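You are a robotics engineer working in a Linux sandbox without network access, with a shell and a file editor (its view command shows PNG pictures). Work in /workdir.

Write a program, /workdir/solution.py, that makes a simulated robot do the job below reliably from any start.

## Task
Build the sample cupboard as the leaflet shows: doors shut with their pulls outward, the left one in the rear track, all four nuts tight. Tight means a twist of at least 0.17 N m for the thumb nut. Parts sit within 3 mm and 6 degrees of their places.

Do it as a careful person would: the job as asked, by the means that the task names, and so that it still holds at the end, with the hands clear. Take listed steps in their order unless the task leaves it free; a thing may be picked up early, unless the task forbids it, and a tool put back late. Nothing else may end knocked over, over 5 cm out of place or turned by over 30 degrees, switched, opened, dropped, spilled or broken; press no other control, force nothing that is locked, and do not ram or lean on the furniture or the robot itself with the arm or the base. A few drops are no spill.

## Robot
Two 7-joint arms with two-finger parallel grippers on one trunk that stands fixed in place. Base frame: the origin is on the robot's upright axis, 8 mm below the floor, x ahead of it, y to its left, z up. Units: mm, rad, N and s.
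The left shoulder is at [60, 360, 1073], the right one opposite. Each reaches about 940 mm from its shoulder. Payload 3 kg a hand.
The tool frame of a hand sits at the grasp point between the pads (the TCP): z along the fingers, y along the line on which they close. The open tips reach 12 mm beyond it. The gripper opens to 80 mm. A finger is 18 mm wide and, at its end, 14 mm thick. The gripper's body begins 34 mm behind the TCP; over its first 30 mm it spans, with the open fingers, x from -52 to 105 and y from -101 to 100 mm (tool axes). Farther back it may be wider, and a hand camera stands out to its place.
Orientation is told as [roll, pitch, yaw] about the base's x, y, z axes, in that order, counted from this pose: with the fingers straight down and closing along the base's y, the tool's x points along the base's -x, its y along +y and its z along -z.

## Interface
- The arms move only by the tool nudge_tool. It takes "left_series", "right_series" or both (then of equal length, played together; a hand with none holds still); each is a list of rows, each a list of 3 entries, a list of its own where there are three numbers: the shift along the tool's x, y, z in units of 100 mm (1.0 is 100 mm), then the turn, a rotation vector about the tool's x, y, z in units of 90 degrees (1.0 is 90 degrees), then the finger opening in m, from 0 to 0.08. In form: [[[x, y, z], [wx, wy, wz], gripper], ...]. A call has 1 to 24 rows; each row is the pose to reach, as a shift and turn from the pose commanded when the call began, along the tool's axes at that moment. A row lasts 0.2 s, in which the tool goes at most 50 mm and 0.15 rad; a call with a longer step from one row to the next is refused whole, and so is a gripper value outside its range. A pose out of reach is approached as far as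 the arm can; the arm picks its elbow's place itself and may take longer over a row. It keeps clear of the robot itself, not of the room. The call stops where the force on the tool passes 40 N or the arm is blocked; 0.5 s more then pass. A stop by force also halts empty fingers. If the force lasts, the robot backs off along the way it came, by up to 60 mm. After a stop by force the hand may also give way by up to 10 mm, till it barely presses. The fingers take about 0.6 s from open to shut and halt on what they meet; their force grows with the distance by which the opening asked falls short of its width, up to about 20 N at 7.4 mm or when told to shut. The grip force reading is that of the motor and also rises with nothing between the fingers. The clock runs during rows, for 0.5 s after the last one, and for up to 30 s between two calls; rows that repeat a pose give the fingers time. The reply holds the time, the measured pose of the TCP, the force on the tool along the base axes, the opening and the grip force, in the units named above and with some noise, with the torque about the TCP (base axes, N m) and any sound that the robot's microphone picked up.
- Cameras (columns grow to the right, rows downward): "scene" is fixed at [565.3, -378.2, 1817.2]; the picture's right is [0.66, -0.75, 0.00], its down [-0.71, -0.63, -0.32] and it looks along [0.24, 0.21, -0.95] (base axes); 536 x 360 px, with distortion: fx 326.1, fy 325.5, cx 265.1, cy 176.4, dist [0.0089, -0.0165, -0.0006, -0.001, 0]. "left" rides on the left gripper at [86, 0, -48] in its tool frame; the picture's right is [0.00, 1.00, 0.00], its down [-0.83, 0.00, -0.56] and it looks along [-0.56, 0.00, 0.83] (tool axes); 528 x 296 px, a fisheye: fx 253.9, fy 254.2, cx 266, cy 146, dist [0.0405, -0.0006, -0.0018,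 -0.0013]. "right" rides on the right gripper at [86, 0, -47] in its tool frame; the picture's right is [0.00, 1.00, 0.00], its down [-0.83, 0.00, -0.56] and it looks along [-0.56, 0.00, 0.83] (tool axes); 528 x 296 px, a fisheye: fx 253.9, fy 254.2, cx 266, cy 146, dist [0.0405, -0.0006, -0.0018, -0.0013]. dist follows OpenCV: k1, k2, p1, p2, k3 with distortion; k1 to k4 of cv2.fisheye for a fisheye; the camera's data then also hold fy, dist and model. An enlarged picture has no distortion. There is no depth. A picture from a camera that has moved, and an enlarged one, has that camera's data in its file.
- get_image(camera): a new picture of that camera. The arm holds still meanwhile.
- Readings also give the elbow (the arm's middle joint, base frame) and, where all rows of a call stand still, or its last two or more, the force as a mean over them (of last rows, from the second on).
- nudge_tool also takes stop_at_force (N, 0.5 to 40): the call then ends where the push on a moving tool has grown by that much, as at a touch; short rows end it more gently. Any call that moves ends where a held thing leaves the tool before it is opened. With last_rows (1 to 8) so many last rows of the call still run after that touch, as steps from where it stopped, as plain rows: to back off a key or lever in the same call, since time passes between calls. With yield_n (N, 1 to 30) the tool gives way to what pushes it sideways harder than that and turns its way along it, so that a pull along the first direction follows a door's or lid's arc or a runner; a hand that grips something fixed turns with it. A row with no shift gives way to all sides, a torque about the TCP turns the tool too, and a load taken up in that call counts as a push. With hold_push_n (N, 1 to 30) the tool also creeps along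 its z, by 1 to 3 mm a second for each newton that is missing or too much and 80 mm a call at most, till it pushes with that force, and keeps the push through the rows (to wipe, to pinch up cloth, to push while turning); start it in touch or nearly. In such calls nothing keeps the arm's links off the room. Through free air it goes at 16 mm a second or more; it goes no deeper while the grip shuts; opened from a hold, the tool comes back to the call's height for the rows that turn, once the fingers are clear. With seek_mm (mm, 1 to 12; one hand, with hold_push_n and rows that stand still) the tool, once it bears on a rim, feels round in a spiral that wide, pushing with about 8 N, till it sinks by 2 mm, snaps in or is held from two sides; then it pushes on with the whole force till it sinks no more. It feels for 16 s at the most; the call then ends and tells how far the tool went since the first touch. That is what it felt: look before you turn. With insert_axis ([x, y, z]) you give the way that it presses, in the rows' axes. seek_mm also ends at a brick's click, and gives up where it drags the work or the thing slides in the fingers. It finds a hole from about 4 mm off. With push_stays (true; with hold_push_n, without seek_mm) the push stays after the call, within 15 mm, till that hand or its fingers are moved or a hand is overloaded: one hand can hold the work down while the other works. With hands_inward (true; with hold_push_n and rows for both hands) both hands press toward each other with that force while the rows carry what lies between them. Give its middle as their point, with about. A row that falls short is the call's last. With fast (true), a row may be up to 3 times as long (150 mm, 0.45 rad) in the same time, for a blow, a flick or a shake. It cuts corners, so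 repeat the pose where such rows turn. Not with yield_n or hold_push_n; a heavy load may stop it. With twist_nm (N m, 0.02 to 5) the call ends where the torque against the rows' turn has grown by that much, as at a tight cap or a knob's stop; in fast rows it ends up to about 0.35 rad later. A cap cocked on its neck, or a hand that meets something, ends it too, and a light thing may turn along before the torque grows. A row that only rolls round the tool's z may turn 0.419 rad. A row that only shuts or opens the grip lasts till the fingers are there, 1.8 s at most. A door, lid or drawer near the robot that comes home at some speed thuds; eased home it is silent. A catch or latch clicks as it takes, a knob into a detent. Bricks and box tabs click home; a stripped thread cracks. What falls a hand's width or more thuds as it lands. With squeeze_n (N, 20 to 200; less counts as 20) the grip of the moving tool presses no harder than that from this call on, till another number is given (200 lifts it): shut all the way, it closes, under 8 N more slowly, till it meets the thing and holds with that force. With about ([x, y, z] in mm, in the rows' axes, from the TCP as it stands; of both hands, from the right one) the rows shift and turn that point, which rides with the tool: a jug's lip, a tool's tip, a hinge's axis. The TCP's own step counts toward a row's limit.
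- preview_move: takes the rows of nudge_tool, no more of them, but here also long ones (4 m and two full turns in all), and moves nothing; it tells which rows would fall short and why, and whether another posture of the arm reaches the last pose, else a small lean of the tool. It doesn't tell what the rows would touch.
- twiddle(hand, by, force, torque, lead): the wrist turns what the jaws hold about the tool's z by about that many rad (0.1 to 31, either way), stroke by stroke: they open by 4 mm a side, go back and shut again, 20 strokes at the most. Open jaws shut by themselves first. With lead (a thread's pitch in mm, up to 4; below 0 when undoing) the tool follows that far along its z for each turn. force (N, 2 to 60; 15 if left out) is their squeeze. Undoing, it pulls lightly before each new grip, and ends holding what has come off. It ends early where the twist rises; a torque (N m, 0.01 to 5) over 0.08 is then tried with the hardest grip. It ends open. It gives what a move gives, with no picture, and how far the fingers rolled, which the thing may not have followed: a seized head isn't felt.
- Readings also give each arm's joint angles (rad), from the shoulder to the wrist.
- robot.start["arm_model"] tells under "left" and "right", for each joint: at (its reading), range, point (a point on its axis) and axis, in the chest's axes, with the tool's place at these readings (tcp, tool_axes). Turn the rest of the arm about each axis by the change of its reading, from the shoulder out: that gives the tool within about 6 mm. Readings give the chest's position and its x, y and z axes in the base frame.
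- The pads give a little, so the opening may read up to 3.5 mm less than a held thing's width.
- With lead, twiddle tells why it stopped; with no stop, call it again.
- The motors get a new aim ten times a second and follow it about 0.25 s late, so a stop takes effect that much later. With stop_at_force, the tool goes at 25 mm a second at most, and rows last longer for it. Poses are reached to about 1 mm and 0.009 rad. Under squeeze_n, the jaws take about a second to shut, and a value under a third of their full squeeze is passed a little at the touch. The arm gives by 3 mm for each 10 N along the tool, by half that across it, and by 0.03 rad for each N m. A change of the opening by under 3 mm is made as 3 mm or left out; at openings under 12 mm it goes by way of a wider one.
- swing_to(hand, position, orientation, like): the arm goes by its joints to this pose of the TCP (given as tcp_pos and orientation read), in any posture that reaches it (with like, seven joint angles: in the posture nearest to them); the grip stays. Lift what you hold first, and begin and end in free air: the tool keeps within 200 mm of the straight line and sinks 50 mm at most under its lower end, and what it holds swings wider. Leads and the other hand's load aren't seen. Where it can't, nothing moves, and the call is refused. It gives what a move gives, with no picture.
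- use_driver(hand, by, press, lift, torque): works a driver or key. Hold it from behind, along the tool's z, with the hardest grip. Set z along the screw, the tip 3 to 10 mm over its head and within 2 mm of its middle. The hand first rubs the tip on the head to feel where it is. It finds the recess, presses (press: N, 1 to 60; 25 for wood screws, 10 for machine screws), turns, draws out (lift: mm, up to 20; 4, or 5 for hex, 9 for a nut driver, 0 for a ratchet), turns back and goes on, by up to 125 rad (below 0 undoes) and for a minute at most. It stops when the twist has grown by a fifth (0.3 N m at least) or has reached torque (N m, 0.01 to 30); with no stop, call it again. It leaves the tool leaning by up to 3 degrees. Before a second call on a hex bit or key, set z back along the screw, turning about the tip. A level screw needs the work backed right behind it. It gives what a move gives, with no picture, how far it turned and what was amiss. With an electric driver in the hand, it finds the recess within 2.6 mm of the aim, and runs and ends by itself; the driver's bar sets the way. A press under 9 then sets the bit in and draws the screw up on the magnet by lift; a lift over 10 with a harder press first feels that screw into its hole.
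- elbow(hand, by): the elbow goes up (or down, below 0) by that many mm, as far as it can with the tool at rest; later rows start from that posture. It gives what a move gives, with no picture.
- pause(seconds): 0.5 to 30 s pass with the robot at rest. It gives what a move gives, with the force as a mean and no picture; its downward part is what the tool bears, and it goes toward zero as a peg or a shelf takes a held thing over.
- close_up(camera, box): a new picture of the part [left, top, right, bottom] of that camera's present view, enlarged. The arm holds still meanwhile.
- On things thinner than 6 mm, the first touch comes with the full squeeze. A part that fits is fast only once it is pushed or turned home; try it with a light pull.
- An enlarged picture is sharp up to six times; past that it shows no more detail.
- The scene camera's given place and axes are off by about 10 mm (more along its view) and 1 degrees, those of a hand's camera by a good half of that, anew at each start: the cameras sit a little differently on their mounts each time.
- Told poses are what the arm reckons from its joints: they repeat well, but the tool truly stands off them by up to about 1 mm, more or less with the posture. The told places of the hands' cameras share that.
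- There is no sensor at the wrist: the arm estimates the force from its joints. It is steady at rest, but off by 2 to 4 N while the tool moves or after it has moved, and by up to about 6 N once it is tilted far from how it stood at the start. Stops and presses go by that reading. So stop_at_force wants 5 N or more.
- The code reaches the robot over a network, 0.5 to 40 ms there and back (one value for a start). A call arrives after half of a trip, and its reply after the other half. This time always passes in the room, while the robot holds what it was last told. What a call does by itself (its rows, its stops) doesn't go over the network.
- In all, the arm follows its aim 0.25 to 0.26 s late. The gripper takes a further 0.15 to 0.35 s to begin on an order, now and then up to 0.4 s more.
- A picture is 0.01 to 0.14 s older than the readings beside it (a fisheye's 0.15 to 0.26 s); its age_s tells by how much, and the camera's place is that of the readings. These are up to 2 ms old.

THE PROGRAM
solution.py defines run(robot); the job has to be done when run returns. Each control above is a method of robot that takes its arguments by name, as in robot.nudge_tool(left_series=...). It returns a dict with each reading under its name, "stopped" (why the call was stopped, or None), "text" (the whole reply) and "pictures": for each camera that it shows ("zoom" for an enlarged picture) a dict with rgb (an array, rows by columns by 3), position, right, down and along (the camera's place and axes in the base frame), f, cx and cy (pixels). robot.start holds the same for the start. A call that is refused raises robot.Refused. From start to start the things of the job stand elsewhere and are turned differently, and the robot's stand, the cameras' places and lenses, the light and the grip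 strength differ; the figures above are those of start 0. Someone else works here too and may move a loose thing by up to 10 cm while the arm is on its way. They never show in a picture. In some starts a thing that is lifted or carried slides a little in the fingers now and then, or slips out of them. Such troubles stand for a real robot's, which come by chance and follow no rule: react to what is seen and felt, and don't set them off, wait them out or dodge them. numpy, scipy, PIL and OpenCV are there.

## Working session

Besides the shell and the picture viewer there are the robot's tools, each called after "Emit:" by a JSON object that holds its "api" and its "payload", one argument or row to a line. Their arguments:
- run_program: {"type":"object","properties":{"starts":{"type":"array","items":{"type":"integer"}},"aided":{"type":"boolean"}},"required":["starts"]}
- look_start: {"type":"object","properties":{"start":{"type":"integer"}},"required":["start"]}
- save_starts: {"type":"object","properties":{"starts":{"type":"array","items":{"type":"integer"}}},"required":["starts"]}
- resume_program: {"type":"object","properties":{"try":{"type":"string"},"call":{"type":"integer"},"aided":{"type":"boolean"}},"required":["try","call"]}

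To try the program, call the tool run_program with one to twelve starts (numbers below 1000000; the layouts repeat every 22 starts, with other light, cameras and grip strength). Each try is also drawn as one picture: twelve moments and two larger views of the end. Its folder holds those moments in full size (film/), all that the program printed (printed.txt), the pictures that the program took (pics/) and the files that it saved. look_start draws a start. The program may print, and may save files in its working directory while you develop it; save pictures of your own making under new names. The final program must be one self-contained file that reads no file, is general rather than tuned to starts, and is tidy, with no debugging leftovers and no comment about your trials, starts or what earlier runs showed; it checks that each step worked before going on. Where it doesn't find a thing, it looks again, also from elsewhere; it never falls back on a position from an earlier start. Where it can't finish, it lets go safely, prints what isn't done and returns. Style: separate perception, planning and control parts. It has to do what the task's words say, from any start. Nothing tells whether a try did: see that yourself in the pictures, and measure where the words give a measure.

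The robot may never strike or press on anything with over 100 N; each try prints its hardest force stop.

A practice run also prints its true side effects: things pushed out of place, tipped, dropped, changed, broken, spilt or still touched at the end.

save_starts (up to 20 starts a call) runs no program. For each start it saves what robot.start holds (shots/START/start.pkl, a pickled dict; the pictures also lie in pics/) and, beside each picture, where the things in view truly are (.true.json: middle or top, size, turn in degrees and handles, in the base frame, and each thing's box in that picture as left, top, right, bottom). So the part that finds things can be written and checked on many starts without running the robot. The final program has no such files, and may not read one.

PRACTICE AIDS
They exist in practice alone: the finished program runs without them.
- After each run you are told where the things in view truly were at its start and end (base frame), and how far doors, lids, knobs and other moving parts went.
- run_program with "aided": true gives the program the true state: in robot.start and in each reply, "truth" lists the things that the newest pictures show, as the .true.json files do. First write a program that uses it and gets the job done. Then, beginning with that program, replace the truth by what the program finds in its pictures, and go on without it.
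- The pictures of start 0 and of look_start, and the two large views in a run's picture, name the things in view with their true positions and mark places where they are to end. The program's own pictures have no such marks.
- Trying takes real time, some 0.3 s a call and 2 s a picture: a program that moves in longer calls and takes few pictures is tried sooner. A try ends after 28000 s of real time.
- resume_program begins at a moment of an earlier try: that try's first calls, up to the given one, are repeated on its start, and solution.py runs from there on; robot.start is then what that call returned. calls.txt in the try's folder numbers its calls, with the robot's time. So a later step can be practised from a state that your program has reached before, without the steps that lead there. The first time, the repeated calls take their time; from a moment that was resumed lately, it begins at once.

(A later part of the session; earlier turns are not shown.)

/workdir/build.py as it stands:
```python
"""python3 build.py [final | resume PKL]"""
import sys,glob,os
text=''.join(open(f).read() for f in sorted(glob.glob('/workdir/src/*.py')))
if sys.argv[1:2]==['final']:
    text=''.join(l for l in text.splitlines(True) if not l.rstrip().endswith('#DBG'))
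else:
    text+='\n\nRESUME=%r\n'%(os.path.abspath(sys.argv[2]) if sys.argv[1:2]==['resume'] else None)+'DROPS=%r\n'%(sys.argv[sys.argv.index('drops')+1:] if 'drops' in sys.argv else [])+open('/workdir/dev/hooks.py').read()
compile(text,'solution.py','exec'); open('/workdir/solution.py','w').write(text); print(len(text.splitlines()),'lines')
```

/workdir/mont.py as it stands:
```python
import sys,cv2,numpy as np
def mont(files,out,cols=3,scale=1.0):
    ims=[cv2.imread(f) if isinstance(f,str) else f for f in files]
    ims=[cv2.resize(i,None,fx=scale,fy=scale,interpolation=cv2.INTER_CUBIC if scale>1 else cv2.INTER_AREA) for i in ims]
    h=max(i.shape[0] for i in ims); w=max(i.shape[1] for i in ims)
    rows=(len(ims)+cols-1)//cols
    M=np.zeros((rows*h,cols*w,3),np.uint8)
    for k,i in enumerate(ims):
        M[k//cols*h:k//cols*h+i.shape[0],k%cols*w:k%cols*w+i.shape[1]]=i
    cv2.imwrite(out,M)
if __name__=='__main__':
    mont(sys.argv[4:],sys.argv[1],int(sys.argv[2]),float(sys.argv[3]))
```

Emit:
{"api": "run_program", "payload": {
  "starts": [222,223,224,225,226,227,228,229,230,231,232]
}}

```text
start 222: the program ran to its end; ended at 1945 s after 1335 calls; force stops 0; side effects: none; picture: runs/040_start222/film.png
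truly, at the start (base frame, mm): cupboard base middle [714.0, 8.0, 832.0], turned -94.0 degrees; corner post middle [666.0, -248.0, 824.0], turned -80.0 degrees; corner post middle [725.0, -237.0, 824.0], turned -80.0 degrees; corner post middle [784.0, -227.0, 824.0], turned -80.0 degrees; corner post middle [843.0, -216.0, 824.0], turned -80.0 degrees; back panel middle [878.0, 344.0, 821.0], turned -79.0 degrees; side panel middle [766.0, 241.0, 821.0], turned -79.0 degrees; sliding door middle [745.0, 381.0, 819.0], turned -79.0 degrees; side panel middle [827.0, 253.0, 821.0], turned -79.0 degrees; sliding door middle [806.0, 393.0, 819.0], turned -79.0 degrees; divider panel middle [702.0, 279.0, 790.0], turned -79.0 degrees; lipped shelf middle [858.0, 9.0, 759.0], turned -94.0 degrees; cupboard top middle [699.0, -389.0, 780.0], turned -177.0 degrees; thumb nut middle [600.0, 205.0, 755.0], turned 133.0 degrees; thumb nut middle [590.0, 114.0, 755.0], turned 12.0 degrees; thumb nut middle [568.0, -104.0, 755.0], turned -163.0 degrees
truly, at the end (base frame, mm): cupboard base middle [618.0, -6.0, 832.0], turned -95.0 degrees; corner post middle [574.0, 133.0, 828.0], turned -94.0 degrees; corner post middle [683.0, 124.0, 828.0], turned 85.0 degrees; corner post middle [662.0, -145.0, 828.0], turned -5.0 degrees; corner post middle [553.0, -136.0, 828.0], turned -5.0 degrees; back panel middle [672.0, -11.0, 828.0], turned -95.0 degrees; side panel middle [607.0, -135.0, 828.0], turned 175.0 degrees; sliding door middle [574.0, 55.0, 828.0], turned -95.0 degrees; side panel middle [628.0, 123.0, 828.0], turned -5.0 degrees; sliding door middle [553.0, -58.0, 828.0], turned 85.0 degrees; divider panel middle [618.0, -6.0, 797.0], turned 175.0 degrees;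 lipped shelf middle [618.0, -7.0, 844.0], turned -95.0 degrees; cupboard top middle [618.0, -6.0, 912.0], turned -95.0 degrees; thumb nut middle [662.0, -145.0, 911.0], turned 63.0 degrees; thumb nut middle [684.0, 124.0, 911.0], turned -58.0 degrees; thumb nut middle [553.0, -136.0, 911.0], turned 156.0 degrees
The cupboard is built.

start 223: the program ran to its end; ended at 2000 s after 1332 calls; force stops 0; side effects: none; picture: runs/040_start223/film.png
truly, at the start (base frame, mm): cupboard base middle [697.0, 224.0, 815.0], turned -74.0 degrees; corner post middle [659.0, 14.0, 808.0], turned -76.0 degrees; corner post middle [717.0, 28.0, 808.0], turned -76.0 degrees; corner post middle [775.0, 42.0, 808.0], turned -76.0 degrees; corner post middle [834.0, 56.0, 808.0], turned -76.0 degrees; back panel middle [705.0, 606.0, 805.0], turned -82.0 degrees; side panel middle [586.0, 509.0, 805.0], turned -82.0 degrees; sliding door middle [573.0, 651.0, 803.0], turned -82.0 degrees; side panel middle [648.0, 518.0, 805.0], turned -82.0 degrees; sliding door middle [635.0, 659.0, 803.0], turned -82.0 degrees; divider panel middle [524.0, 552.0, 774.0], turned -82.0 degrees; lipped shelf middle [844.0, 310.0, 743.0], turned -73.0 degrees; cupboard top middle [811.0, -121.0, 764.0], turned 176.0 degrees; thumb nut middle [524.0, 369.0, 739.0], turned 6.0 degrees; thumb nut middle [594.0, 408.0, 739.0], turned -50.0 degrees; thumb nut middle [558.0, 256.0, 739.0], turned 66.0 degrees
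truly, at the end (base frame, mm): cupboard base middle [588.0, 204.0, 815.0], turned -78.0 degrees; corner post middle [671.0, 85.0, 812.0], turned -78.0 degrees; corner post middle [613.0, 348.0, 812.0], turned -168.0 degrees; corner post middle [506.0, 324.0, 812.0], turned 102.0 degrees; corner post middle [563.0, 61.0, 812.0], turned 13.0 degrees; back panel middle [642.0, 216.0, 812.0], turned -78.0 degrees; side panel middle [616.0, 79.0, 812.0], turned -168.0 degrees; sliding door middle [541.0, 136.0, 812.0], turned 102.0 degrees; side panel middle [561.0, 331.0, 812.0], turned 13.0 degrees; sliding door middle [528.0, 249.0, 812.0], turned -78.0 degrees; divider panel middle [587.0, 204.0, 781.0], turned -168.0 degrees; lipped shelf middle [587.0, 205.0, 828.0], turned -78.0 degrees; cupboard top middle [588.0, 205.0, 896.0], turned -78.0 degrees; thumb nut middle [670.0, 84.0, 895.0], turned -92.0 degrees; thumb nut middle [563.0, 61.0, 895.0], turned -139.0 degrees; thumb nut middle [506.0, 325.0, 895.0], turned -163.0 degrees
The cupboard is built.

start 224: the program ran to its end; ended at 1968 s after 1311 calls; force stops 0; side effects: none; picture: runs/040_start224/film.png
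truly, at the start (base frame, mm): cupboard base middle [593.0, -25.0, 831.0], turned -99.0 degrees; corner post middle [540.0, -276.0, 823.0], turned -96.0 degrees; corner post middle [599.0, -283.0, 823.0], turned -96.0 degrees; corner post middle [659.0, -289.0, 823.0], turned -96.0 degrees; corner post middle [719.0, -295.0, 823.0], turned -96.0 degrees; back panel middle [826.0, 248.0, 820.0], turned -103.0 degrees; side panel middle [681.0, 200.0, 820.0], turned -103.0 degrees; sliding door middle [720.0, 337.0, 818.0], turned -103.0 degrees; side panel middle [741.0, 186.0, 820.0], turned -103.0 degrees; sliding door middle [780.0, 322.0, 818.0], turned -103.0 degrees; divider panel middle [638.0, 262.0, 789.0], turned -103.0 degrees; lipped shelf middle [747.0, -78.0, 758.0], turned -109.0 degrees; cupboard top middle [564.0, -409.0, 779.0], turned 173.0 degrees; thumb nut middle [487.0, 155.0, 754.0], turned 82.0 degrees; thumb nut middle [486.0, 4.0, 754.0], turned -20.0 degrees; thumb nut middle [462.0, -140.0, 754.0], turned 84.0 degrees
truly, at the end (base frame, mm): cupboard base middle [594.0, -25.0, 831.0], turned -99.0 degrees; corner post middle [628.0, -167.0, 827.0], turned -98.0 degrees; corner post middle [519.0, -151.0, 827.0], turned -8.0 degrees; corner post middle [560.0, 117.0, 827.0], turned -8.0 degrees; corner post middle [669.0, 100.0, 827.0], turned 171.0 degrees; back panel middle [648.0, -34.0, 827.0], turned -99.0 degrees; side panel middle [614.0, 102.0, 827.0], turned -9.0 degrees; sliding door middle [554.0, 39.0, 827.0], turned -99.0 degrees; side panel middle [574.0, -153.0, 827.0], turned 171.0 degrees; sliding door middle [525.0, -73.0, 827.0], turned 81.0 degrees; divider panel middle [593.0, -25.0, 796.0], turned 171.0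 degrees; lipped shelf middle [594.0, -25.0, 843.0], turned 82.0 degrees; cupboard top middle [594.0, -25.0, 911.0], turned -99.0 degrees; thumb nut middle [627.0, -167.0, 910.0], turned 168.0 degrees; thumb nut middle [669.0, 100.0, 910.0], turned -96.0 degrees; thumb nut middle [560.0, 117.0, 910.0], turned 23.0 degrees
The cupboard is built.

start 225: the program ran to its end; ended at 2161 s after 1415 calls; force stops 0; side effects: none; picture: runs/040_start225/film.png
truly, at the start (base frame, mm): cupboard base middle [577.0, -193.0, 816.0], turned -102.0 degrees; corner post middle [400.0, -384.0, 809.0], turned -101.0 degrees; corner post middle [459.0, -396.0, 809.0], turned -101.0 degrees; corner post middle [517.0, -408.0, 809.0], turned -101.0 degrees; corner post middle [576.0, -420.0, 809.0], turned -101.0 degrees; back panel middle [743.0, 140.0, 805.0], turned -88.0 degrees; side panel middle [616.0, 56.0, 805.0], turned -88.0 degrees; sliding door middle [617.0, 198.0, 804.0], turned -88.0 degrees; side panel middle [678.0, 58.0, 805.0], turned -88.0 degrees; sliding door middle [679.0, 200.0, 804.0], turned -88.0 degrees; divider panel middle [558.0, 105.0, 775.0], turned -88.0 degrees; lipped shelf middle [721.0, -264.0, 744.0], turned -110.0 degrees; cupboard top middle [497.0, -563.0, 765.0], turned 170.0 degrees; thumb nut middle [484.0, -64.0, 740.0], turned 52.0 degrees; thumb nut middle [485.0, -125.0, 740.0], turned -92.0 degrees; thumb nut middle [429.0, -192.0, 740.0], turned -162.0 degrees
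truly, at the end (base frame, mm): cupboard base middle [470.0, -170.0, 816.0], turned -103.0 degrees; corner post middle [447.0, -26.0, 813.0], turned -13.0 degrees; corner post middle [554.0, -51.0, 813.0], turned -103.0 degrees; corner post middle [494.0, -314.0, 813.0], turned -103.0 degrees; corner post middle [387.0, -290.0, 813.0], turned -103.0 degrees; back panel middle [525.0, -183.0, 812.0], turned -103.0 degrees; side panel middle [499.0, -44.0, 812.0], turned -12.0 degrees; sliding door middle [435.0, -105.0, 813.0], turned -103.0 degrees; side panel middle [442.0, -296.0, 812.0], turned 167.0 degrees; sliding door middle [399.0, -211.0, 813.0], turned 77.0 degrees; divider panel middle [470.0, -170.0, 782.0], turned 167.0 degrees; lipped shelf middle [470.0, -169.0, 828.0], turned -102.0 degrees; cupboard top middle [470.0, -169.0, 897.0], turned -103.0 degrees; thumb nut middle [495.0, -314.0, 896.0], turned -163.0 degrees; thumb nut middle [446.0, -26.0, 896.0], turned -146.0 degrees; thumb nut middle [554.0, -50.0, 896.0], turned -108.0 degrees
The cupboard is built.

start 226: the program ran to its end; ended at 1925 s after 1298 calls; force stops 0; side effects: none; picture: runs/040_start226/film.png
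truly, at the start (base frame, mm): cupboard base middle [607.0, 161.0, 834.0], turned -81.0 degrees; corner post middle [569.0, -92.0, 826.0], turned -90.0 degrees; corner post middle [629.0, -92.0, 826.0], turned -90.0 degrees; corner post middle [689.0, -92.0, 826.0], turned -90.0 degrees; corner post middle [749.0, -92.0, 826.0], turned -90.0 degrees; back panel middle [695.0, 474.0, 823.0], turned -86.0 degrees; side panel middle [571.0, 385.0, 823.0], turned -86.0 degrees; sliding door middle [567.0, 527.0, 821.0], turned -86.0 degrees; side panel middle [633.0, 389.0, 823.0], turned -86.0 degrees; sliding door middle [628.0, 531.0, 821.0], turned -86.0 degrees; divider panel middle [512.0, 430.0, 792.0], turned -86.0 degrees; lipped shelf middle [738.0, 156.0, 761.0], turned -82.0 degrees; cupboard top middle [728.0, -236.0, 782.0], turned -165.0 degrees; thumb nut middle [446.0, 233.0, 757.0], turned 169.0 degrees; thumb nut middle [466.0, 184.0, 757.0], turned -20.0 degrees; thumb nut middle [419.0, 168.0, 757.0], turned -85.0 degrees
truly, at the end (base frame, mm): cupboard base middle [488.0, 128.0, 834.0], turned -81.0 degrees; corner post middle [563.0, 3.0, 830.0], turned -81.0 degrees; corner post middle [412.0, 253.0, 830.0], turned -170.0 degrees; corner post middle [521.0, 270.0, 830.0], turned 9.0 degrees; corner post middle [454.0, -14.0, 830.0], turned -81.0 degrees; back panel middle [542.0, 136.0, 830.0], turned -81.0 degrees; side panel middle [507.0, 0.0, 830.0], turned -171.0 degrees; sliding door middle [437.0, 62.0, 830.0], turned 99.0 degrees; side panel middle [467.0, 255.0, 830.0], turned 9.0 degrees; sliding door middle [430.0, 176.0, 830.0], turned -81.0 degrees; divider panel middle [487.0, 128.0, 799.0], turned -171.0 degrees; lipped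 shelf middle [489.0, 128.0, 846.0], turned -81.0 degrees; cupboard top middle [488.0, 128.0, 914.0], turned -81.0 degrees; thumb nut middle [413.0, 253.0, 913.0], turned -65.0 degrees; thumb nut middle [521.0, 270.0, 913.0], turned -21.0 degrees; thumb nut middle [454.0, -14.0, 913.0], turned 177.0 degrees
The cupboard is built.

start 227: the program ran to its end; ended at 1976 s after 1262 calls; force stops 0; side effects: none; picture: runs/040_start227/film.png
truly, at the start (base frame, mm): cupboard base middle [627.0, 83.0, 827.0], turned -77.0 degrees; corner post middle [585.0, -166.0, 819.0], turned -71.0 degrees; corner post middle [642.0, -146.0, 819.0], turned -71.0 degrees; corner post middle [699.0, -126.0, 819.0], turned -71.0 degrees; corner post middle [755.0, -107.0, 819.0], turned -71.0 degrees; back panel middle [592.0, 455.0, 816.0], turned -62.0 degrees; side panel middle [515.0, 323.0, 816.0], turned -62.0 degrees; sliding door middle [453.0, 451.0, 814.0], turned -62.0 degrees; side panel middle [570.0, 352.0, 816.0], turned -62.0 degrees; sliding door middle [508.0, 480.0, 814.0], turned -62.0 degrees; divider panel middle [442.0, 340.0, 785.0], turned -62.0 degrees; lipped shelf middle [753.0, 129.0, 754.0], turned -80.0 degrees; cupboard top middle [711.0, -289.0, 775.0], turned -173.0 degrees; thumb nut middle [485.0, 212.0, 750.0], turned 128.0 degrees; thumb nut middle [477.0, 150.0, 750.0], turned -124.0 degrees; thumb nut middle [496.0, 92.0, 750.0], turned 72.0 degrees
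truly, at the end (base frame, mm): cupboard base middle [617.0, 82.0, 827.0], turned -85.0 degrees; corner post middle [659.0, 221.0, 823.0], turned -84.0 degrees; corner post middle [549.0, 211.0, 823.0], turned 5.0 degrees; corner post middle [574.0, -58.0, 823.0], turned -85.0 degrees; corner post middle [684.0, -47.0, 823.0], turned 5.0 degrees; back panel middle [672.0, 87.0, 823.0], turned -85.0 degrees; side panel middle [630.0, -47.0, 823.0], turned -175.0 degrees; sliding door middle [562.0, 19.0, 823.0], turned 95.0 degrees; side panel middle [604.0, 209.0, 823.0], turned 5.0 degrees; sliding door middle [562.0, 134.0, 823.0], turned -85.0 degrees; divider panel middle [616.0, 82.0, 792.0], turned -175.0 degrees; lipped shelf middle [617.0, 82.0, 839.0], turned -84.0 degrees; cupboard top middle [617.0, 82.0, 907.0], turned -84.0 degrees; thumb nut middle [497.0, 202.0, 754.0], turned 47.0 degrees; thumb nut middle [574.0, -58.0, 906.0], turned -38.0 degrees; thumb nut middle [659.0, 221.0, 906.0], turned 76.0 degrees
Stopped, as no arm can bring the front left nut to its place. Not done: front left nut.

start 228: the program ran to its end; ended at 2118 s after 1430 calls; force stops 0; side effects: none; picture: runs/040_start228/film.png
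truly, at the start (base frame, mm): cupboard base middle [725.0, 74.0, 817.0], turned -86.0 degrees; corner post middle [653.0, -151.0, 809.0], turned -85.0 degrees; corner post middle [713.0, -146.0, 809.0], turned -85.0 degrees; corner post middle [772.0, -141.0, 809.0], turned -85.0 degrees; corner post middle [832.0, -135.0, 809.0], turned -85.0 degrees; back panel middle [860.0, 422.0, 806.0], turned -95.0 degrees; side panel middle [724.0, 353.0, 806.0], turned -95.0 degrees; sliding door middle [742.0, 494.0, 804.0], turned -95.0 degrees; side panel middle [786.0, 348.0, 806.0], turned -95.0 degrees; sliding door middle [804.0, 489.0, 804.0], turned -95.0 degrees; divider panel middle [672.0, 408.0, 775.0], turned -95.0 degrees; lipped shelf middle [857.0, 120.0, 744.0], turned -86.0 degrees; cupboard top middle [759.0, -263.0, 765.0], turned -177.0 degrees; thumb nut middle [596.0, 240.0, 740.0], turned -115.0 degrees; thumb nut middle [611.0, 133.0, 740.0], turned -79.0 degrees; thumb nut middle [556.0, 61.0, 740.0], turned 10.0 degrees
truly, at the end (base frame, mm): cupboard base middle [605.0, 64.0, 817.0], turned -86.0 degrees; corner post middle [650.0, 202.0, 813.0], turned 4.0 degrees; corner post middle [669.0, -67.0, 813.0], turned -86.0 degrees; corner post middle [541.0, 195.0, 813.0], turned 4.0 degrees; corner post middle [559.0, -74.0, 813.0], turned -176.0 degrees; back panel middle [660.0, 67.0, 813.0], turned -86.0 degrees; side panel middle [614.0, -65.0, 813.0], turned -176.0 degrees; sliding door middle [552.0, 117.0, 813.0], turned -86.0 degrees; side panel middle [596.0, 193.0, 813.0], turned 4.0 degrees; sliding door middle [548.0, 3.0, 813.0], turned 94.0 degrees; divider panel middle [604.0, 64.0, 782.0], turned -176.0 degrees; lipped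 shelf middle [606.0, 65.0, 829.0], turned 94.0 degrees; cupboard top middle [606.0, 63.0, 897.0], turned -86.0 degrees; thumb nut middle [560.0, -75.0, 896.0], turned 154.0 degrees; thumb nut middle [651.0, 202.0, 896.0], turned 178.0 degrees; thumb nut middle [669.0, -67.0, 896.0], turned -23.0 degrees
The cupboard is built.

start 229: the program ran to its end; ended at 2003 s after 1342 calls; force stops 0; side effects: none; picture: runs/040_start229/film.png
truly, at the start (base frame, mm): cupboard base middle [740.0, -52.0, 815.0], turned -99.0 degrees; corner post middle [625.0, -262.0, 808.0], turned -97.0 degrees; corner post middle [684.0, -269.0, 808.0], turned -97.0 degrees; corner post middle [744.0, -277.0, 808.0], turned -97.0 degrees; corner post middle [803.0, -285.0, 808.0], turned -97.0 degrees; back panel middle [901.0, 294.0, 804.0], turned -86.0 degrees; side panel middle [777.0, 205.0, 804.0], turned -86.0 degrees; sliding door middle [773.0, 347.0, 803.0], turned -86.0 degrees; side panel middle [839.0, 210.0, 804.0], turned -86.0 degrees; sliding door middle [835.0, 352.0, 803.0], turned -86.0 degrees; divider panel middle [718.0, 251.0, 774.0], turned -86.0 degrees; lipped shelf middle [903.0, -89.0, 743.0], turned -95.0 degrees; cupboard top middle [731.0, -468.0, 764.0], turned -178.0 degrees; thumb nut middle [586.0, 51.0, 739.0], turned -34.0 degrees; thumb nut middle [604.0, -7.0, 739.0], turned 101.0 degrees; thumb nut middle [612.0, -102.0, 739.0], turned -83.0 degrees
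truly, at the end (base frame, mm): cupboard base middle [646.0, -47.0, 815.0], turned -96.0 degrees; corner post middle [688.0, -187.0, 812.0], turned -6.0 degrees; corner post middle [578.0, -176.0, 812.0], turned -96.0 degrees; corner post middle [714.0, 81.0, 812.0], turned 84.0 degrees; corner post middle [605.0, 93.0, 812.0], turned -96.0 degrees; back panel middle [701.0, -53.0, 811.0], turned -96.0 degrees; side panel middle [634.0, -176.0, 811.0], turned 174.0 degrees; sliding door middle [603.0, 15.0, 812.0], turned -96.0 degrees; side panel middle [659.0, 81.0, 811.0], turned -6.0 degrees; sliding door middle [580.0, -98.0, 812.0], turned 84.0 degrees; divider panel middle [645.0, -47.0, 781.0], turned 174.0 degrees; lipped shelf middle [648.0, -48.0, 827.0], turned -96.0 degrees; cupboard top middle [646.0, -46.0, 896.0], turned -96.0 degrees; thumb nut middle [578.0, -176.0, 895.0], turned -65.0 degrees; thumb nut middle [605.0, 93.0, 895.0], turned 124.0 degrees; thumb nut middle [715.0, 82.0, 895.0], turned 72.0 degrees
The cupboard is built.

start 230: the program ran to its end; ended at 2014 s after 1336 calls; force stops 0; side effects: none; picture: runs/040_start230/film.png
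truly, at the start (base frame, mm): cupboard base middle [660.0, 159.0, 833.0], turned -81.0 degrees; corner post middle [681.0, -71.0, 826.0], turned -76.0 degrees; corner post middle [739.0, -56.0, 826.0], turned -76.0 degrees; corner post middle [797.0, -42.0, 826.0], turned -76.0 degrees; corner post middle [855.0, -27.0, 826.0], turned -76.0 degrees; back panel middle [735.0, 506.0, 822.0], turned -74.0 degrees; side panel middle [632.0, 392.0, 822.0], turned -74.0 degrees; sliding door middle [598.0, 530.0, 821.0], turned -74.0 degrees; side panel middle [692.0, 410.0, 822.0], turned -74.0 degrees; sliding door middle [658.0, 548.0, 821.0], turned -74.0 degrees; divider panel middle [565.0, 424.0, 792.0], turned -74.0 degrees; lipped shelf middle [802.0, 153.0, 761.0], turned -76.0 degrees; cupboard top middle [760.0, -257.0, 782.0], turned -161.0 degrees; thumb nut middle [465.0, 333.0, 757.0], turned -164.0 degrees; thumb nut middle [523.0, 104.0, 757.0], turned 81.0 degrees; thumb nut middle [564.0, 50.0, 757.0], turned -92.0 degrees
truly, at the end (base frame, mm): cupboard base middle [548.0, 120.0, 833.0], turned -78.0 degrees; corner post middle [466.0, 241.0, 830.0], turned -168.0 degrees; corner post middle [574.0, 264.0, 830.0], turned 12.0 degrees; corner post middle [629.0, 0.0, 830.0], turned 11.0 degrees; corner post middle [522.0, -23.0, 830.0], turned 13.0 degrees; back panel middle [602.0, 132.0, 829.0], turned -78.0 degrees; side panel middle [520.0, 246.0, 829.0], turned 12.0 degrees; sliding door middle [488.0, 166.0, 830.0], turned -78.0 degrees; side panel middle [574.0, -6.0, 829.0], turned -168.0 degrees; sliding door middle [500.0, 51.0, 830.0], turned 102.0 degrees; divider panel middle [547.0, 120.0, 799.0], turned -168.0 degrees; lipped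 shelf middle [548.0, 120.0, 845.0], turned -78.0 degrees; cupboard top middle [548.0, 120.0, 914.0], turned -78.0 degrees; thumb nut middle [574.0, 264.0, 913.0], turned -45.0 degrees; thumb nut middle [630.0, 0.0, 913.0], turned 29.0 degrees; thumb nut middle [522.0, -23.0, 913.0], turned -4.0 degrees
The cupboard is built.

start 231: the program ran to its end; ended at 1926 s after 1300 calls; force stops 0; side effects: none; picture: runs/040_start231/film.png
truly, at the start (base frame, mm): cupboard base middle [655.0, 216.0, 831.0], turned -76.0 degrees; corner post middle [651.0, 6.0, 823.0], turned -77.0 degrees; corner post middle [710.0, 19.0, 823.0], turned -77.0 degrees; corner post middle [768.0, 33.0, 823.0], turned -77.0 degrees; corner post middle [827.0, 46.0, 823.0], turned -77.0 degrees; back panel middle [685.0, 636.0, 820.0], turned -69.0 degrees; side panel middle [592.0, 514.0, 820.0], turned -69.0 degrees; sliding door middle [547.0, 649.0, 818.0], turned -69.0 degrees; side panel middle [650.0, 537.0, 820.0], turned -69.0 degrees; sliding door middle [605.0, 671.0, 818.0], turned -69.0 degrees; divider panel middle [522.0, 541.0, 789.0], turned -69.0 degrees; lipped shelf middle [849.0, 270.0, 758.0], turned -73.0 degrees; cupboard top middle [838.0, -119.0, 779.0], turned -157.0 degrees; thumb nut middle [589.0, 426.0, 754.0], turned -103.0 degrees; thumb nut middle [497.0, 280.0, 754.0], turned -37.0 degrees; thumb nut middle [539.0, 145.0, 754.0], turned 23.0 degrees
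truly, at the end (base frame, mm): cupboard base middle [564.0, 211.0, 831.0], turned -72.0 degrees; corner post middle [658.0, 99.0, 827.0], turned -72.0 degrees; corner post middle [470.0, 321.0, 827.0], turned -162.0 degrees; corner post middle [575.0, 356.0, 827.0], turned 19.0 degrees; corner post middle [553.0, 65.0, 827.0], turned 18.0 degrees; back panel middle [616.0, 227.0, 827.0], turned -72.0 degrees; side panel middle [523.0, 333.0, 827.0], turned 18.0 degrees; sliding door middle [499.0, 250.0, 827.0], turned -72.0 degrees; side panel middle [604.0, 88.0, 827.0], turned -162.0 degrees; sliding door middle [524.0, 137.0, 827.0], turned 108.0 degrees; divider panel middle [563.0, 211.0, 796.0], turned -162.0 degrees; lipped shelf middle [565.0, 211.0, 843.0], turned -72.0 degrees; cupboard top middle [564.0, 210.0, 911.0], turned -72.0 degrees; thumb nut middle [574.0, 356.0, 910.0], turned -26.0 degrees; thumb nut middle [470.0, 322.0, 910.0], turned -129.0 degrees; thumb nut middle [658.0, 99.0, 910.0], turned 24.0 degrees
The cupboard is built.

start 232: the program ran to its end; ended at 1975 s after 1334 calls; force stops 0; side effects: none; picture: runs/040_start232/film.png
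truly, at the start (base frame, mm): cupboard base middle [721.0, -90.0, 815.0], turned -100.0 degrees; corner post middle [598.0, -340.0, 807.0], turned -88.0 degrees; corner post middle [658.0, -337.0, 807.0], turned -88.0 degrees; corner post middle [718.0, -335.0, 807.0], turned -88.0 degrees; corner post middle [778.0, -332.0, 807.0], turned -88.0 degrees; back panel middle [848.0, 212.0, 804.0], turned -106.0 degrees; side panel middle [701.0, 172.0, 804.0], turned -106.0 degrees; sliding door middle [747.0, 306.0, 802.0], turned -106.0 degrees; side panel middle [761.0, 154.0, 804.0], turned -106.0 degrees; sliding door middle [806.0, 289.0, 802.0], turned -106.0 degrees; divider panel middle [661.0, 236.0, 773.0], turned -106.0 degrees; lipped shelf middle [864.0, -71.0, 742.0], turned -102.0 degrees; cupboard top middle [663.0, -515.0, 763.0], turned 162.0 degrees; thumb nut middle [625.0, 34.0, 738.0], turned -117.0 degrees; thumb nut middle [591.0, -27.0, 738.0], turned 56.0 degrees; thumb nut middle [606.0, -84.0, 738.0], turned 177.0 degrees
truly, at the end (base frame, mm): cupboard base middle [613.0, -62.0, 815.0], turned -105.0 degrees; corner post middle [631.0, -207.0, 811.0], turned -15.0 degrees; corner post middle [594.0, 82.0, 811.0], turned -15.0 degrees; corner post middle [525.0, -179.0, 811.0], turned -15.0 degrees; corner post middle [701.0, 54.0, 811.0], turned 75.0 degrees; back panel middle [666.0, -76.0, 811.0], turned -105.0 degrees; side panel middle [646.0, 62.0, 811.0], turned -15.0 degrees; sliding door middle [580.0, 6.0, 811.0], turned -105.0 degrees; side panel middle [579.0, -187.0, 811.0], turned 165.0 degrees; sliding door middle [539.0, -102.0, 811.0], turned 75.0 degrees; divider panel middle [612.0, -62.0, 780.0], turned 165.0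 degrees; lipped shelf middle [615.0, -62.0, 827.0], turned -105.0 degrees; cupboard top middle [612.0, -62.0, 895.0], turned -105.0 degrees; thumb nut middle [525.0, -179.0, 894.0], turned 80.0 degrees; thumb nut middle [700.0, 54.0, 894.0], turned 77.0 degrees; thumb nut middle [594.0, 82.0, 894.0], turned -131.0 degrees
The cupboard is built.
```

View /workdir/runs/040_start227/film.png

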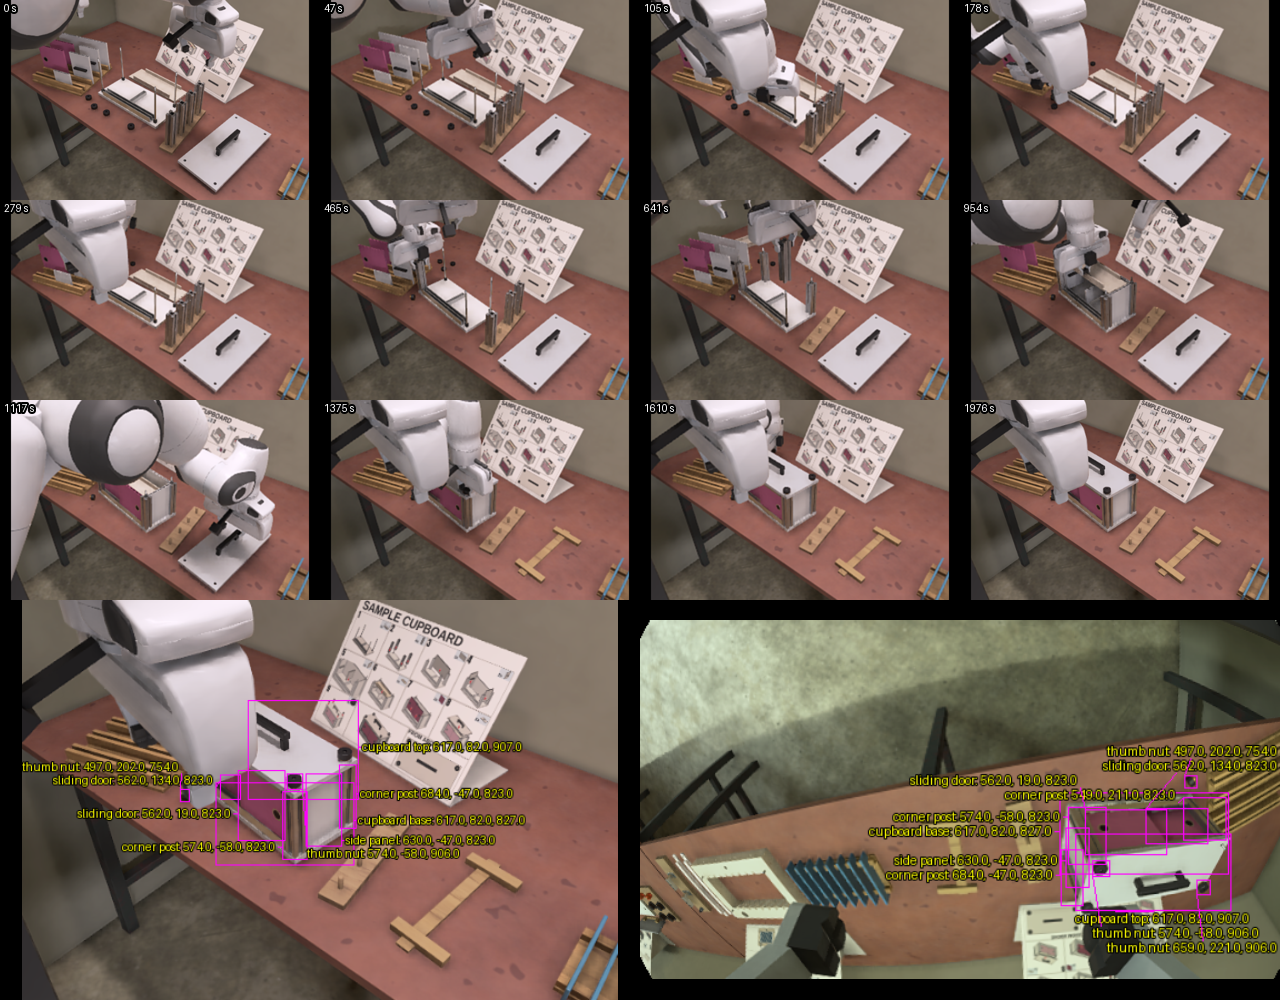

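```bash
cd /workdir; ls runs/040_start227; ls runs/040_start227/pics | head -70 | tr '\n' ' '; sed -n 60,200p runs/040_start227/calls.txt | cut -c1-100 | grep -v -E "pause|preview" | head -50
```

```text
calls.txt
film
film.png
pics
printed.txt
solution.py
000_left.json 000_left.png 000_right.json 000_right.png 000_scene.json 000_scene.png 007_zoom.json 007_zoom.png 008_zoom.json 008_zoom.png 009_zoom.json 009_zoom.png 010_zoom.json 010_zoom.png 011_zoom.json 011_zoom.png 012_zoom.json 012_zoom.png 013_zoom.json 013_zoom.png 014_zoom.json 014_zoom.png 015_zoom.json 015_zoom.png 016_zoom.json 016_zoom.png 017_zoom.json 017_zoom.png 018_zoom.json 018_zoom.png 019_zoom.json 019_zoom.png 020_zoom.json 020_zoom.png 027_zoom.json 027_zoom.png 032_zoom.json 032_zoom.png 037_zoom.json 037_zoom.png 041_zoom.json 041_zoom.png 046_zoom.json 046_zoom.png 050_zoom.json 050_zoom.png 051_zoom.json 051_zoom.png 059_zoom.json 059_zoom.png 063_zoom.json 063_zoom.png 068_zoom.json 068_zoom.png 072_zoom.json 072_zoom.png 077_zoom.json 077_zoom.png 082_zoom.json 082_zoom.png 083_zoom.json 083_zoom.png 095_zoom.json 095_zoom.png 1004_zoom.json 1004_zoom.png 1005_zoom.json 1005_zoom.png 1009_zoom.json 1009_zoom.png 60 48.6 s close_up
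62 50.1 s nudge_tool
64 51.3 s close_up
66 53.5 s nudge_tool
68 54.7 s close_up
70 57.8 s nudge_tool
72 59.0 s close_up
73 59.0 s close_up
74 83.5 s swing_to
75 84.4 s swing_to
77 86.9 s nudge_tool
79 91.7 s nudge_tool
81 93.2 s nudge_tool
83 94.4 s close_up
84 96.7 s nudge_tool
85 99.0 s nudge_tool
86 100.5 s nudge_tool
87 101.2 s nudge_tool
88 103.1 s nudge_tool
89 105.0 s nudge_tool
91 109.7 s nudge_tool
93 111.0 s nudge_tool
94 115.3 s nudge_tool
95 117.1 s nudge_tool
96 117.8 s nudge_tool
97 119.3 s nudge_tool
98 121.0 s nudge_tool
100 132.3 s nudge_tool
102 133.6 s close_up
103 134.8 s nudge_tool
104 137.1 s nudge_tool
105 138.6 s nudge_tool
106 139.3 s nudge_tool
107 141.0 s nudge_tool
108 141.7 s nudge_tool
110 146.3 s nudge_tool
111 148.2 s nudge_tool
112 150.0 s nudge_tool
113 150.7 s nudge_tool
114 152.2 s nudge_tool
115 153.3 s nudge_tool
117 164.2 s nudge_tool
119 166.1 s nudge_tool
121 167.3 s close_up
122 168.8 s nudge_tool
123 171.1 s nudge_tool
124 172.6 s nudge_tool
125 173.3 s nudge_tool
126 175.0 s nudge_tool
127 176.0 s nudge_tool
```

```bash
cd /workdir; python3 build.py; cat src/54_survey.py
```

```text
3095 lines
# ======================================================================
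# Looking round
# ======================================================================

USUAL_TABLE = 745.0
OVERLOOKS = ((340, 120, 130), (440, 160, 110), (280, 80, 170))      # ahead of, inside and above the shoulder
# Where the base is seen from to calibrate a camera: bearing, distance, height and the hand's turn.
CALIBRATION_STANDS = ((0.0, 200, 330, (0, 0, 0)), (0.3, 130, 270, (0, 0, 0.5)), (0.0, 230, 260, (0, -0.45, 0)),
                      (-0.5, 150, 280, (0, 0, -0.4)), (-0.7, 110, 330, (0.4, 0, 0)), (-1.5, 120, 300, (0, 0, 0)),
                      (-0.3, 260, 300, (0, -0.2, 0.4)), (0.3, 280, 340, (0, -0.2, -0.3)))
# How each hand searches for a part: from how many sides, whether where it has been seen into already, and how far out.
SEARCHES = ((2, True, 200), (1, False, 200), (2, False, 390))


def overlook(arm, table):
    """Views of the table before a hand, tile by tile, and a last one of what stands behind."""
    x, y = arm.tool[:2, 3]
    tiles = [(around(x + ahead, 340), around(y + arm.sign * aside, 330), (table, table + 60))
             for ahead in (100, 420) for aside in (-220, 80, 380)]
    behind = (600, 1200), span(800), (table, table + 150)
    return arm.look(*[list(itertools.product(*tile)) for tile in [*tiles, behind]])


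def first_look(link):
    """Looks over the table, from elsewhere too, till the base is seen: the scene and each hand's views."""
    for spot in OVERLOOKS:
        for arm in sorted(link.arms, key=lambda arm: arm.sign * arm.tool[1, 3]):
            goal = arm.before_shoulder(*spot)
            above = raised(arm.aim, max(0.0, goal[2, 3] - arm.aim[2, 3] - 80))
            arm.travel(between(arm.aim, above, 22, 0.07) + between(above, goal, 22, 0.07))
        looks = [overlook(arm, USUAL_TABLE) for arm in link.arms]
        for views in looks:
            base = find_base(views[:-1], USUAL_TABLE)
            if base:
                return Scene(base), looks
    raise Trouble("the cupboard's base is nowhere to be seen")


class Scout:
    """Takes the cameras where they are needed and keeps the scene up to date."""

    def __init__(self, mover):
        self.mover, self.link, self.scene = mover, mover.link, mover.scene

    def calibrate(self, arm):
        """Finds how the hand's camera sits on its mount, from views of the base and of the fingers."""
        base, offset = self.scene.base, arm.camera.offset
        self.mover.park(self.link.other(arm))
        ahead = np.arctan2(*(base.middle - arm.shoulder)[1::-1])
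        views = []
        for bearing, reach, height, turn in CALIBRATION_STANDS:
            tool = (at(*base.pose[:3, 3], yaw=ahead + arm.sign * bearing)
                    @ pose((-reach, 0, height), np.array(turn) * (arm.sign, 1, arm.sign)) @ FINGERS_DOWN)
            if len(views) < 6 and self.mover.try_to_go(arm, tool):
                views += arm.look(base.corners)
        finger_view, = arm.look(apply(arm.tool, list(itertools.product((-9, 12), span(arm.gap + 52), (-8, 22)))))
        finger_view.arms = []
        marks = Body(finger_marks(round(arm.gap)), arm.tool)
        for _ in range(3):
            score = reconcile([(base, views), (marks, [finger_view])],
                              {base: (8, 8, 8, 0.002, 0.002, 0.05), offset: (8, 8, 8, 0.015, 0.015, 0.015)})
            dbg("calibrated", arm.side, len(views), round(score, 2), ps(base.pose), step_between(at(), offset.pose) * K6)  #DBG
            if score > SEEN:
                base.pose = upright(base.pose)
                return base.pose[2, 3]
        raise Trouble(f"the {arm.side} camera could not be calibrated")

    def survey(self, looks):
        """Calibrates the cameras and finds the kit, beginning with the views that showed the base."""
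        self.scene.table = np.mean([self.calibrate(arm) for arm in self.link.arms])
        for spot in [*OVERLOOKS[1:], OVERLOOKS[0], None]:
            if take_stock(self.scene, [view for views in looks for view in views[:-1]], [views[-1] for views in looks]):
                for arm in self.link.arms:
                    arm.wall = self.scene.corner
                return
            looks = spot and self.look_round(spot)
        raise Trouble("not all parts of the kit are to be seen")

    def look_round(self, spot):
        looks = []
        for arm in self.link.arms:
            self.mover.park(arm)
        for arm in self.link.arms:
            self.mover.try_to_go(arm, arm.before_shoulder(*spot))
            looks.append(overlook(arm, self.scene.table))
        return looks

    def visit(self, space, probes, count, stands=STANDS):
        """Takes a hand to so many stations that show the probes from different sides; yields at each."""
        arm, been = space.arm, []
        stations = plan_stations(space, probes, self.scene.things + self.link.other(arm).bodies()[:6], stands)
        while stations and len(been) < count:
            station = max(stations, key=lambda s: s.worth_beside(been or stations) if count > 1 else s.worth)
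            stations.remove(station)
            arm.opening = WIDE_OPEN
            if self.mover.try_to_go(arm, station.tool):
                dbg("  station", arm.side, round(np.degrees(station.bearing)), round(1e3 * station.worth, 1), len(stations))  #DBG
                been.append(station)
                yield

    def check_facing(self, arm, top):
        """Looks under the top's long edges, from low down, to see on which side its rails are."""
        self.mover.park(self.link.other(arm))
        underneath = apply(top.pose, list(itertools.product((-123, 123), (-58, -60, -62, 62, 60, 58), [-9.5])))
        evidence = 0.0
        for _ in self.visit(self.mover.space(arm), [underneath[:6], underneath[6:]], 3, STANDS[:0:-1]):
            views = arm.look(top.corners)
            self.measure(top, views)
            evidence += facing_evidence(top, views, self.scene.things)
            dbg("  facing", round(evidence, 1), apply(inverse(top.pose), arm.camera.pose(arm.tool)[:3, 3]))  #DBG
            keep("facing", views=views, part=top, scene=self.scene)  #DBG
            if abs(evidence) > 4:
                break
        if evidence < 0:
            top.pose = top.pose @ HALF_TURN

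    def measure(self, part, views):
        """Measures a resting part where it was last seen."""
        others, lean = without(self.scene.things, part), 0.04 if part.shape in PANELS else 0.006
        if part.shape is NUT:
            fit = fit_nut(footing(part.pose), views, others)
        else:
            sigma = (3, 3, 3, 0.03, 0.03, 0.05) if tilt_of(part.pose) > 0.15 else (3, 3, 0.7, lean, 0.006, 0.03)
            fit = locate(part, views, sigma, others)
        dbg("  measured", part.shape.name, round(fit.score, 2), step_between(part.pose, fit.pose) * K6)  #DBG
        keep("measure", views=views, part=part, scene=self.scene)  #DBG
        if fit.score < (NUT_SEEN if part.shape is NUT else SEEN):
            raise Missing(part)
        turn = distance(part.pose, fit.pose)[1]
        self.scene.note(part, fit.pose)
        if turn > 0.3:
            raise Trouble(f"the {part.shape.name} lies another way than supposed")

    def check_places(self, arm, parts):
        """Looks whether some parts still lie where they did."""
        self.mover.park(self.link.other(arm))
        for _ in self.visit(self.mover.space(arm), [probes_on(*parts)], 1, STANDS[::-1]):
            for part in parts:
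                if arm.camera.would_see(arm.tool, part.corners + UP, without(self.scene.things, part)).all():
                    self.measure(part, arm.look(part.corners))

    def searching_looks(self, part):
        """Views round a part's last place, then of what those left out, then of the whole table."""
        spots = self.scene.spots_round(part.middle, SEARCHES[-1][-1])
        apart, unseen = np.linalg.norm((spots - part.middle)[:, :2], axis=1), np.ones(len(spots), bool)
        tiles = np.round((spots - part.middle) / 170) @ (1, 10, 100) * (part.shape is NUT)
        arms = sorted(self.link.arms, key=lambda arm: np.linalg.norm(arm.shoulder - part.middle))
        for (count, afresh, reach), arm in itertools.product(SEARCHES, arms):
            wanted = (apart < reach) & (unseen | afresh)
            self.mover.park(self.link.other(arm))
            for _ in self.visit(self.mover.space(arm), [spots[wanted]], count) if wanted.any() else ():
                shown = wanted & arm.camera.would_see(arm.tool, spots, self.scene.things)
                regions = (spots[wanted & (tiles == tile)] for tile in np.unique(tiles[shown]))
                yield arm.look(*[np.vstack([region, region + part.shape.height * UP]) for region in regions])
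                unseen &= ~shown
        for spot in OVERLOOKS:
            yield [view for views in self.look_round(spot) for view in views[:-1]]

    def search(self, part):
        earlier = []
        for views in self.searching_looks(part):
            if views and find_again(self.scene, part, views, earlier[-5:]):
                return
            earlier += views
        raise Trouble(f"the {part.shape.name} is nowhere to be seen")

    def sight(self, worker, seat, tools):
        """The other hand measures the held part against the cupboard, clear of the worker at these poses."""
        watcher, part, scene = self.link.other(worker), worker.part, self.scene
        rods = apply(scene.base.pose, [(x + 4 * s, y + 4 * s, ROD_TIP - down)
                                       for x, y in ROD_PLACES for s in SIGNS for down in (0, 8, 16)])
        apart = np.linalg.norm((rods - part.middle)[:, :2], axis=1)
        rods = rods[apart < apart.min() + 40]
        space = self.mover.space(watcher, [None, *tools], ARM_GAP + 15)
        views, offsets = [], []
        for _ in self.visit(space, [probes_on(part), probes_on(scene.base), rods], 2):
            offsets.append(Offset(watcher.camera.offset.pose))
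            views += watcher.look(scene.base.corners, np.vstack([part.corners, part.corners - 50 * UP]),
                                  offset=offsets[-1])
        len(offsets) < 2 and dbg("SHORT", "stations")  #DBG
        tool = worker.exact_tool()
        keep("sight", views=views, part=part, scene=scene, tool=tool, seat=seat, offsets=offsets)  #DBG
        measure_held(scene, part, tool, [scene.fitted[post] for post in seat.posts], views, offsets)
        dbg("  held", step_between(worker.hold, inverse(tool) @ part.pose) * K6)  #DBG
        worker.hold = inverse(tool) @ part.pose
        dbg("  facing", part.shape in TELLTALES and round(facing_evidence(part, views, scene.things)))  #DBG
        if part.shape in TELLTALES and facing_evidence(part, views, scene.things) < -5:
            worker.hold, worker.origin = worker.hold @ HALF_TURN, worker.origin @ HALF_TURN
            raise Trouble(f"the {part.shape.name} is the wrong way round")

    def inspecting_looks(self, worker, part):
        """Views of a fitted part from where the hands are, then from two better places."""
        yield [view for arm in self.link.arms for view in arm.look(part.corners)]
        self.mover.park(self.link.other(worker))
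        visits = self.visit(self.mover.space(worker), [probes_on(part), probes_on(self.scene.base)], 2)
        yield [view for _ in visits for view in worker.look(part.corners, self.scene.base.corners)]

    def inspect(self, worker, part, play=0.0):
        """Where a fitted part is seen, if at all; it gets a second look if it doesn't seem to be in its place."""
        for views in self.inspecting_looks(worker, part):
            keep("inspect", views=views, part=part, scene=self.scene)  #DBG
            found = measure_fitted(self.scene, part, views)
            if is_in_place(part, found, play):
                break
        return found
```

Emit:
{"api": "run_program", "payload": {
  "starts": [227],
  "aided": true
}}

```text
start 227: the program ran to its end; ended at 2072 s after 1441 calls; force stops 0; side effects: none; picture: runs/041_start227/film.png
truly, at the start (base frame, mm): cupboard base middle [627.0, 83.0, 827.0], turned -77.0 degrees; corner post middle [585.0, -166.0, 819.0], turned -71.0 degrees; corner post middle [642.0, -146.0, 819.0], turned -71.0 degrees; corner post middle [699.0, -126.0, 819.0], turned -71.0 degrees; corner post middle [755.0, -107.0, 819.0], turned -71.0 degrees; back panel middle [592.0, 455.0, 816.0], turned -62.0 degrees; side panel middle [515.0, 323.0, 816.0], turned -62.0 degrees; sliding door middle [453.0, 451.0, 814.0], turned -62.0 degrees; side panel middle [570.0, 352.0, 816.0], turned -62.0 degrees; sliding door middle [508.0, 480.0, 814.0], turned -62.0 degrees; divider panel middle [442.0, 340.0, 785.0], turned -62.0 degrees; lipped shelf middle [753.0, 129.0, 754.0], turned -80.0 degrees; cupboard top middle [711.0, -289.0, 775.0], turned -173.0 degrees; thumb nut middle [485.0, 212.0,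 750.0], turned 128.0 degrees; thumb nut middle [477.0, 150.0, 750.0], turned -124.0 degrees; thumb nut middle [496.0, 92.0, 750.0], turned 72.0 degrees
truly, at the end (base frame, mm): cupboard base middle [529.0, 60.0, 827.0], turned -77.0 degrees; corner post middle [552.0, 204.0, 823.0], turned 13.0 degrees; corner post middle [505.0, -84.0, 823.0], turned -77.0 degrees; corner post middle [444.0, 179.0, 823.0], turned 12.0 degrees; corner post middle [613.0, -60.0, 823.0], turned -78.0 degrees; back panel middle [583.0, 72.0, 823.0], turned -77.0 degrees; side panel middle [500.0, 185.0, 823.0], turned 13.0 degrees; sliding door middle [482.0, -9.0, 823.0], turned 103.0 degrees; side panel middle [558.0, -66.0, 823.0], turned -168.0 degrees; sliding door middle [468.0, 104.0, 823.0], turned -77.0 degrees; divider panel middle [529.0, 60.0, 792.0], turned -167.0 degrees; lipped shelf middle [529.0, 59.0, 839.0], turned -77.0 degrees; cupboard top middle [529.0, 61.0, 907.0], turned -77.0 degrees; thumb nut middle [552.0, 204.0, 906.0], turned -104.0 degrees; thumb nut middle [612.0, -59.0, 906.0], turned -25.0 degrees; thumb nut middle [505.0, -84.0, 906.0], turned 25.0 degrees
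The cupboard is built.
```

```bash
cd /workdir; W=150 dev/d 041_start227 "TROUBLE|SLIP|SHORT|found|aside|workplace" | head -12; sed -n 127,215p runs/040_start227/calls.txt | grep -v -E "pause|preview" | awk '{printf "%s:%s:%s ", $1,$2,substr($4,1,2)}'; echo; ls runs/040_start227/pics/{083,1??,2[0-2]?}_zoom.png 2>/dev/null | sed 's/.*\///' | tr '\n' ' '; python3 mont.py /tmp/m.png 6 0.4 $(ls runs/040_start227/pics/{095,1??,2[0-2]?}_zoom.png 2>/dev/null | head -30)
```

```text
73 aside (528.4 -22.5 742.3|0.000 0.000 y0.00) (700.2 306.9 742.4|0.000 0.000 y147.56)
98 aside (496.8 91.2 742.2|-0.000 0.000 y0.00) (758.6 320.7 742.4|0.000 0.000 y12.56)
115 aside (476.7 149.7 742.6|0.000 -0.000 y0.00) (709.7 370.9 742.4|0.000 0.000 y147.56)
132 SLIP (709.9 371.1 763.8|0.003 0.000 y147.65) (476.8 151.4 743.0|0.000 -0.000 y0.00)
132 TROUBLE the thumb nut slipped out of the fingers advance>make_room>put_aside>shift>set_down>sink>move>follow><genexpr>>_drive>check_hold
148 found thumb nut (709.9 371.1 743.0|0.000 -0.000 y0.00) (707.9 369.4 743.1|-0.000 -0.000 y-0.00)
148 aside (484.9 211.5 743.0|-0.000 0.000 y0.00) (696.0 429.2 742.4|0.000 0.000 y-167.44)
171 workplace (628.1 82.2 742.8|0.000 0.000 y-77.44) (526.0 58.1 742.8|0.000 0.000 y-77.44)
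263 SHORT right 0 11
624 TROUBLE lower
127:176.0:nu 128:177.3:nu 129:178.0:nu 130:179.1:nu 131:179.8:nu 133:184.8:nu 135:186.1:nu 137:187.3:cl 138:187.3:cl 139:187.3:cl 140:187.3:cl 141:187.4:cl 142:187.4:cl 143:187.4:cl 144:187.4:cl 146:195.9:nu 148:200.4:nu 150:201.5:nu 152:202.7:cl 153:202.8:cl 154:202.8:cl 155:202.8:cl 156:202.8:cl 157:202.8:cl 158:202.8:cl 159:202.9:cl 161:237.4:nu 163:238.6:cl 164:239.8:nu 165:242.2:nu 166:243.7:nu 167:244.4:nu 168:246.1:nu 169:246.8:nu 171:251.5:nu 173:252.8:nu 174:257.4:nu 175:258.9:nu 176:260.5:nu 177:261.2:nu 178:262.5:nu 179:264.2:nu 181:278.6:nu 182:279.9:sw 183:280.9:sw 184:281.8:sw 185:282.8:sw 187:287.3:nu 189:288.2:nu 191:289.4:cl 192:289.9:cl 193:290.4:cl 195:295.6:nu 197:297.5:nu 199:298.7:cl 200:299.6:nu 201:301.9:nu 202:303.6:nu 203:304.3:nu 204:307.2:nu 205:309.2:nu 206:310.1:nu 208:319.1:nu 210:320.3:cl 211:322.4:nu 212:324.7:nu 213:326.2:nu 214:326.9:nu 215:329.0:nu 
083_zoom.png 119_zoom.png 141_zoom.png 159_zoom.png 160_zoom.png 161_zoom.png 162_zoom.png 163_zoom.png 164_zoom.png 165_zoom.png 166_zoom.png 176_zoom.png 177_zoom.png 178_zoom.png 179_zoom.png 180_zoom.png 181_zoom.png 182_zoom.png 183_zoom.png 188_zoom.png 219_zoom.png 220_zoom.png 221_zoom.png 228_zoom.png 
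```

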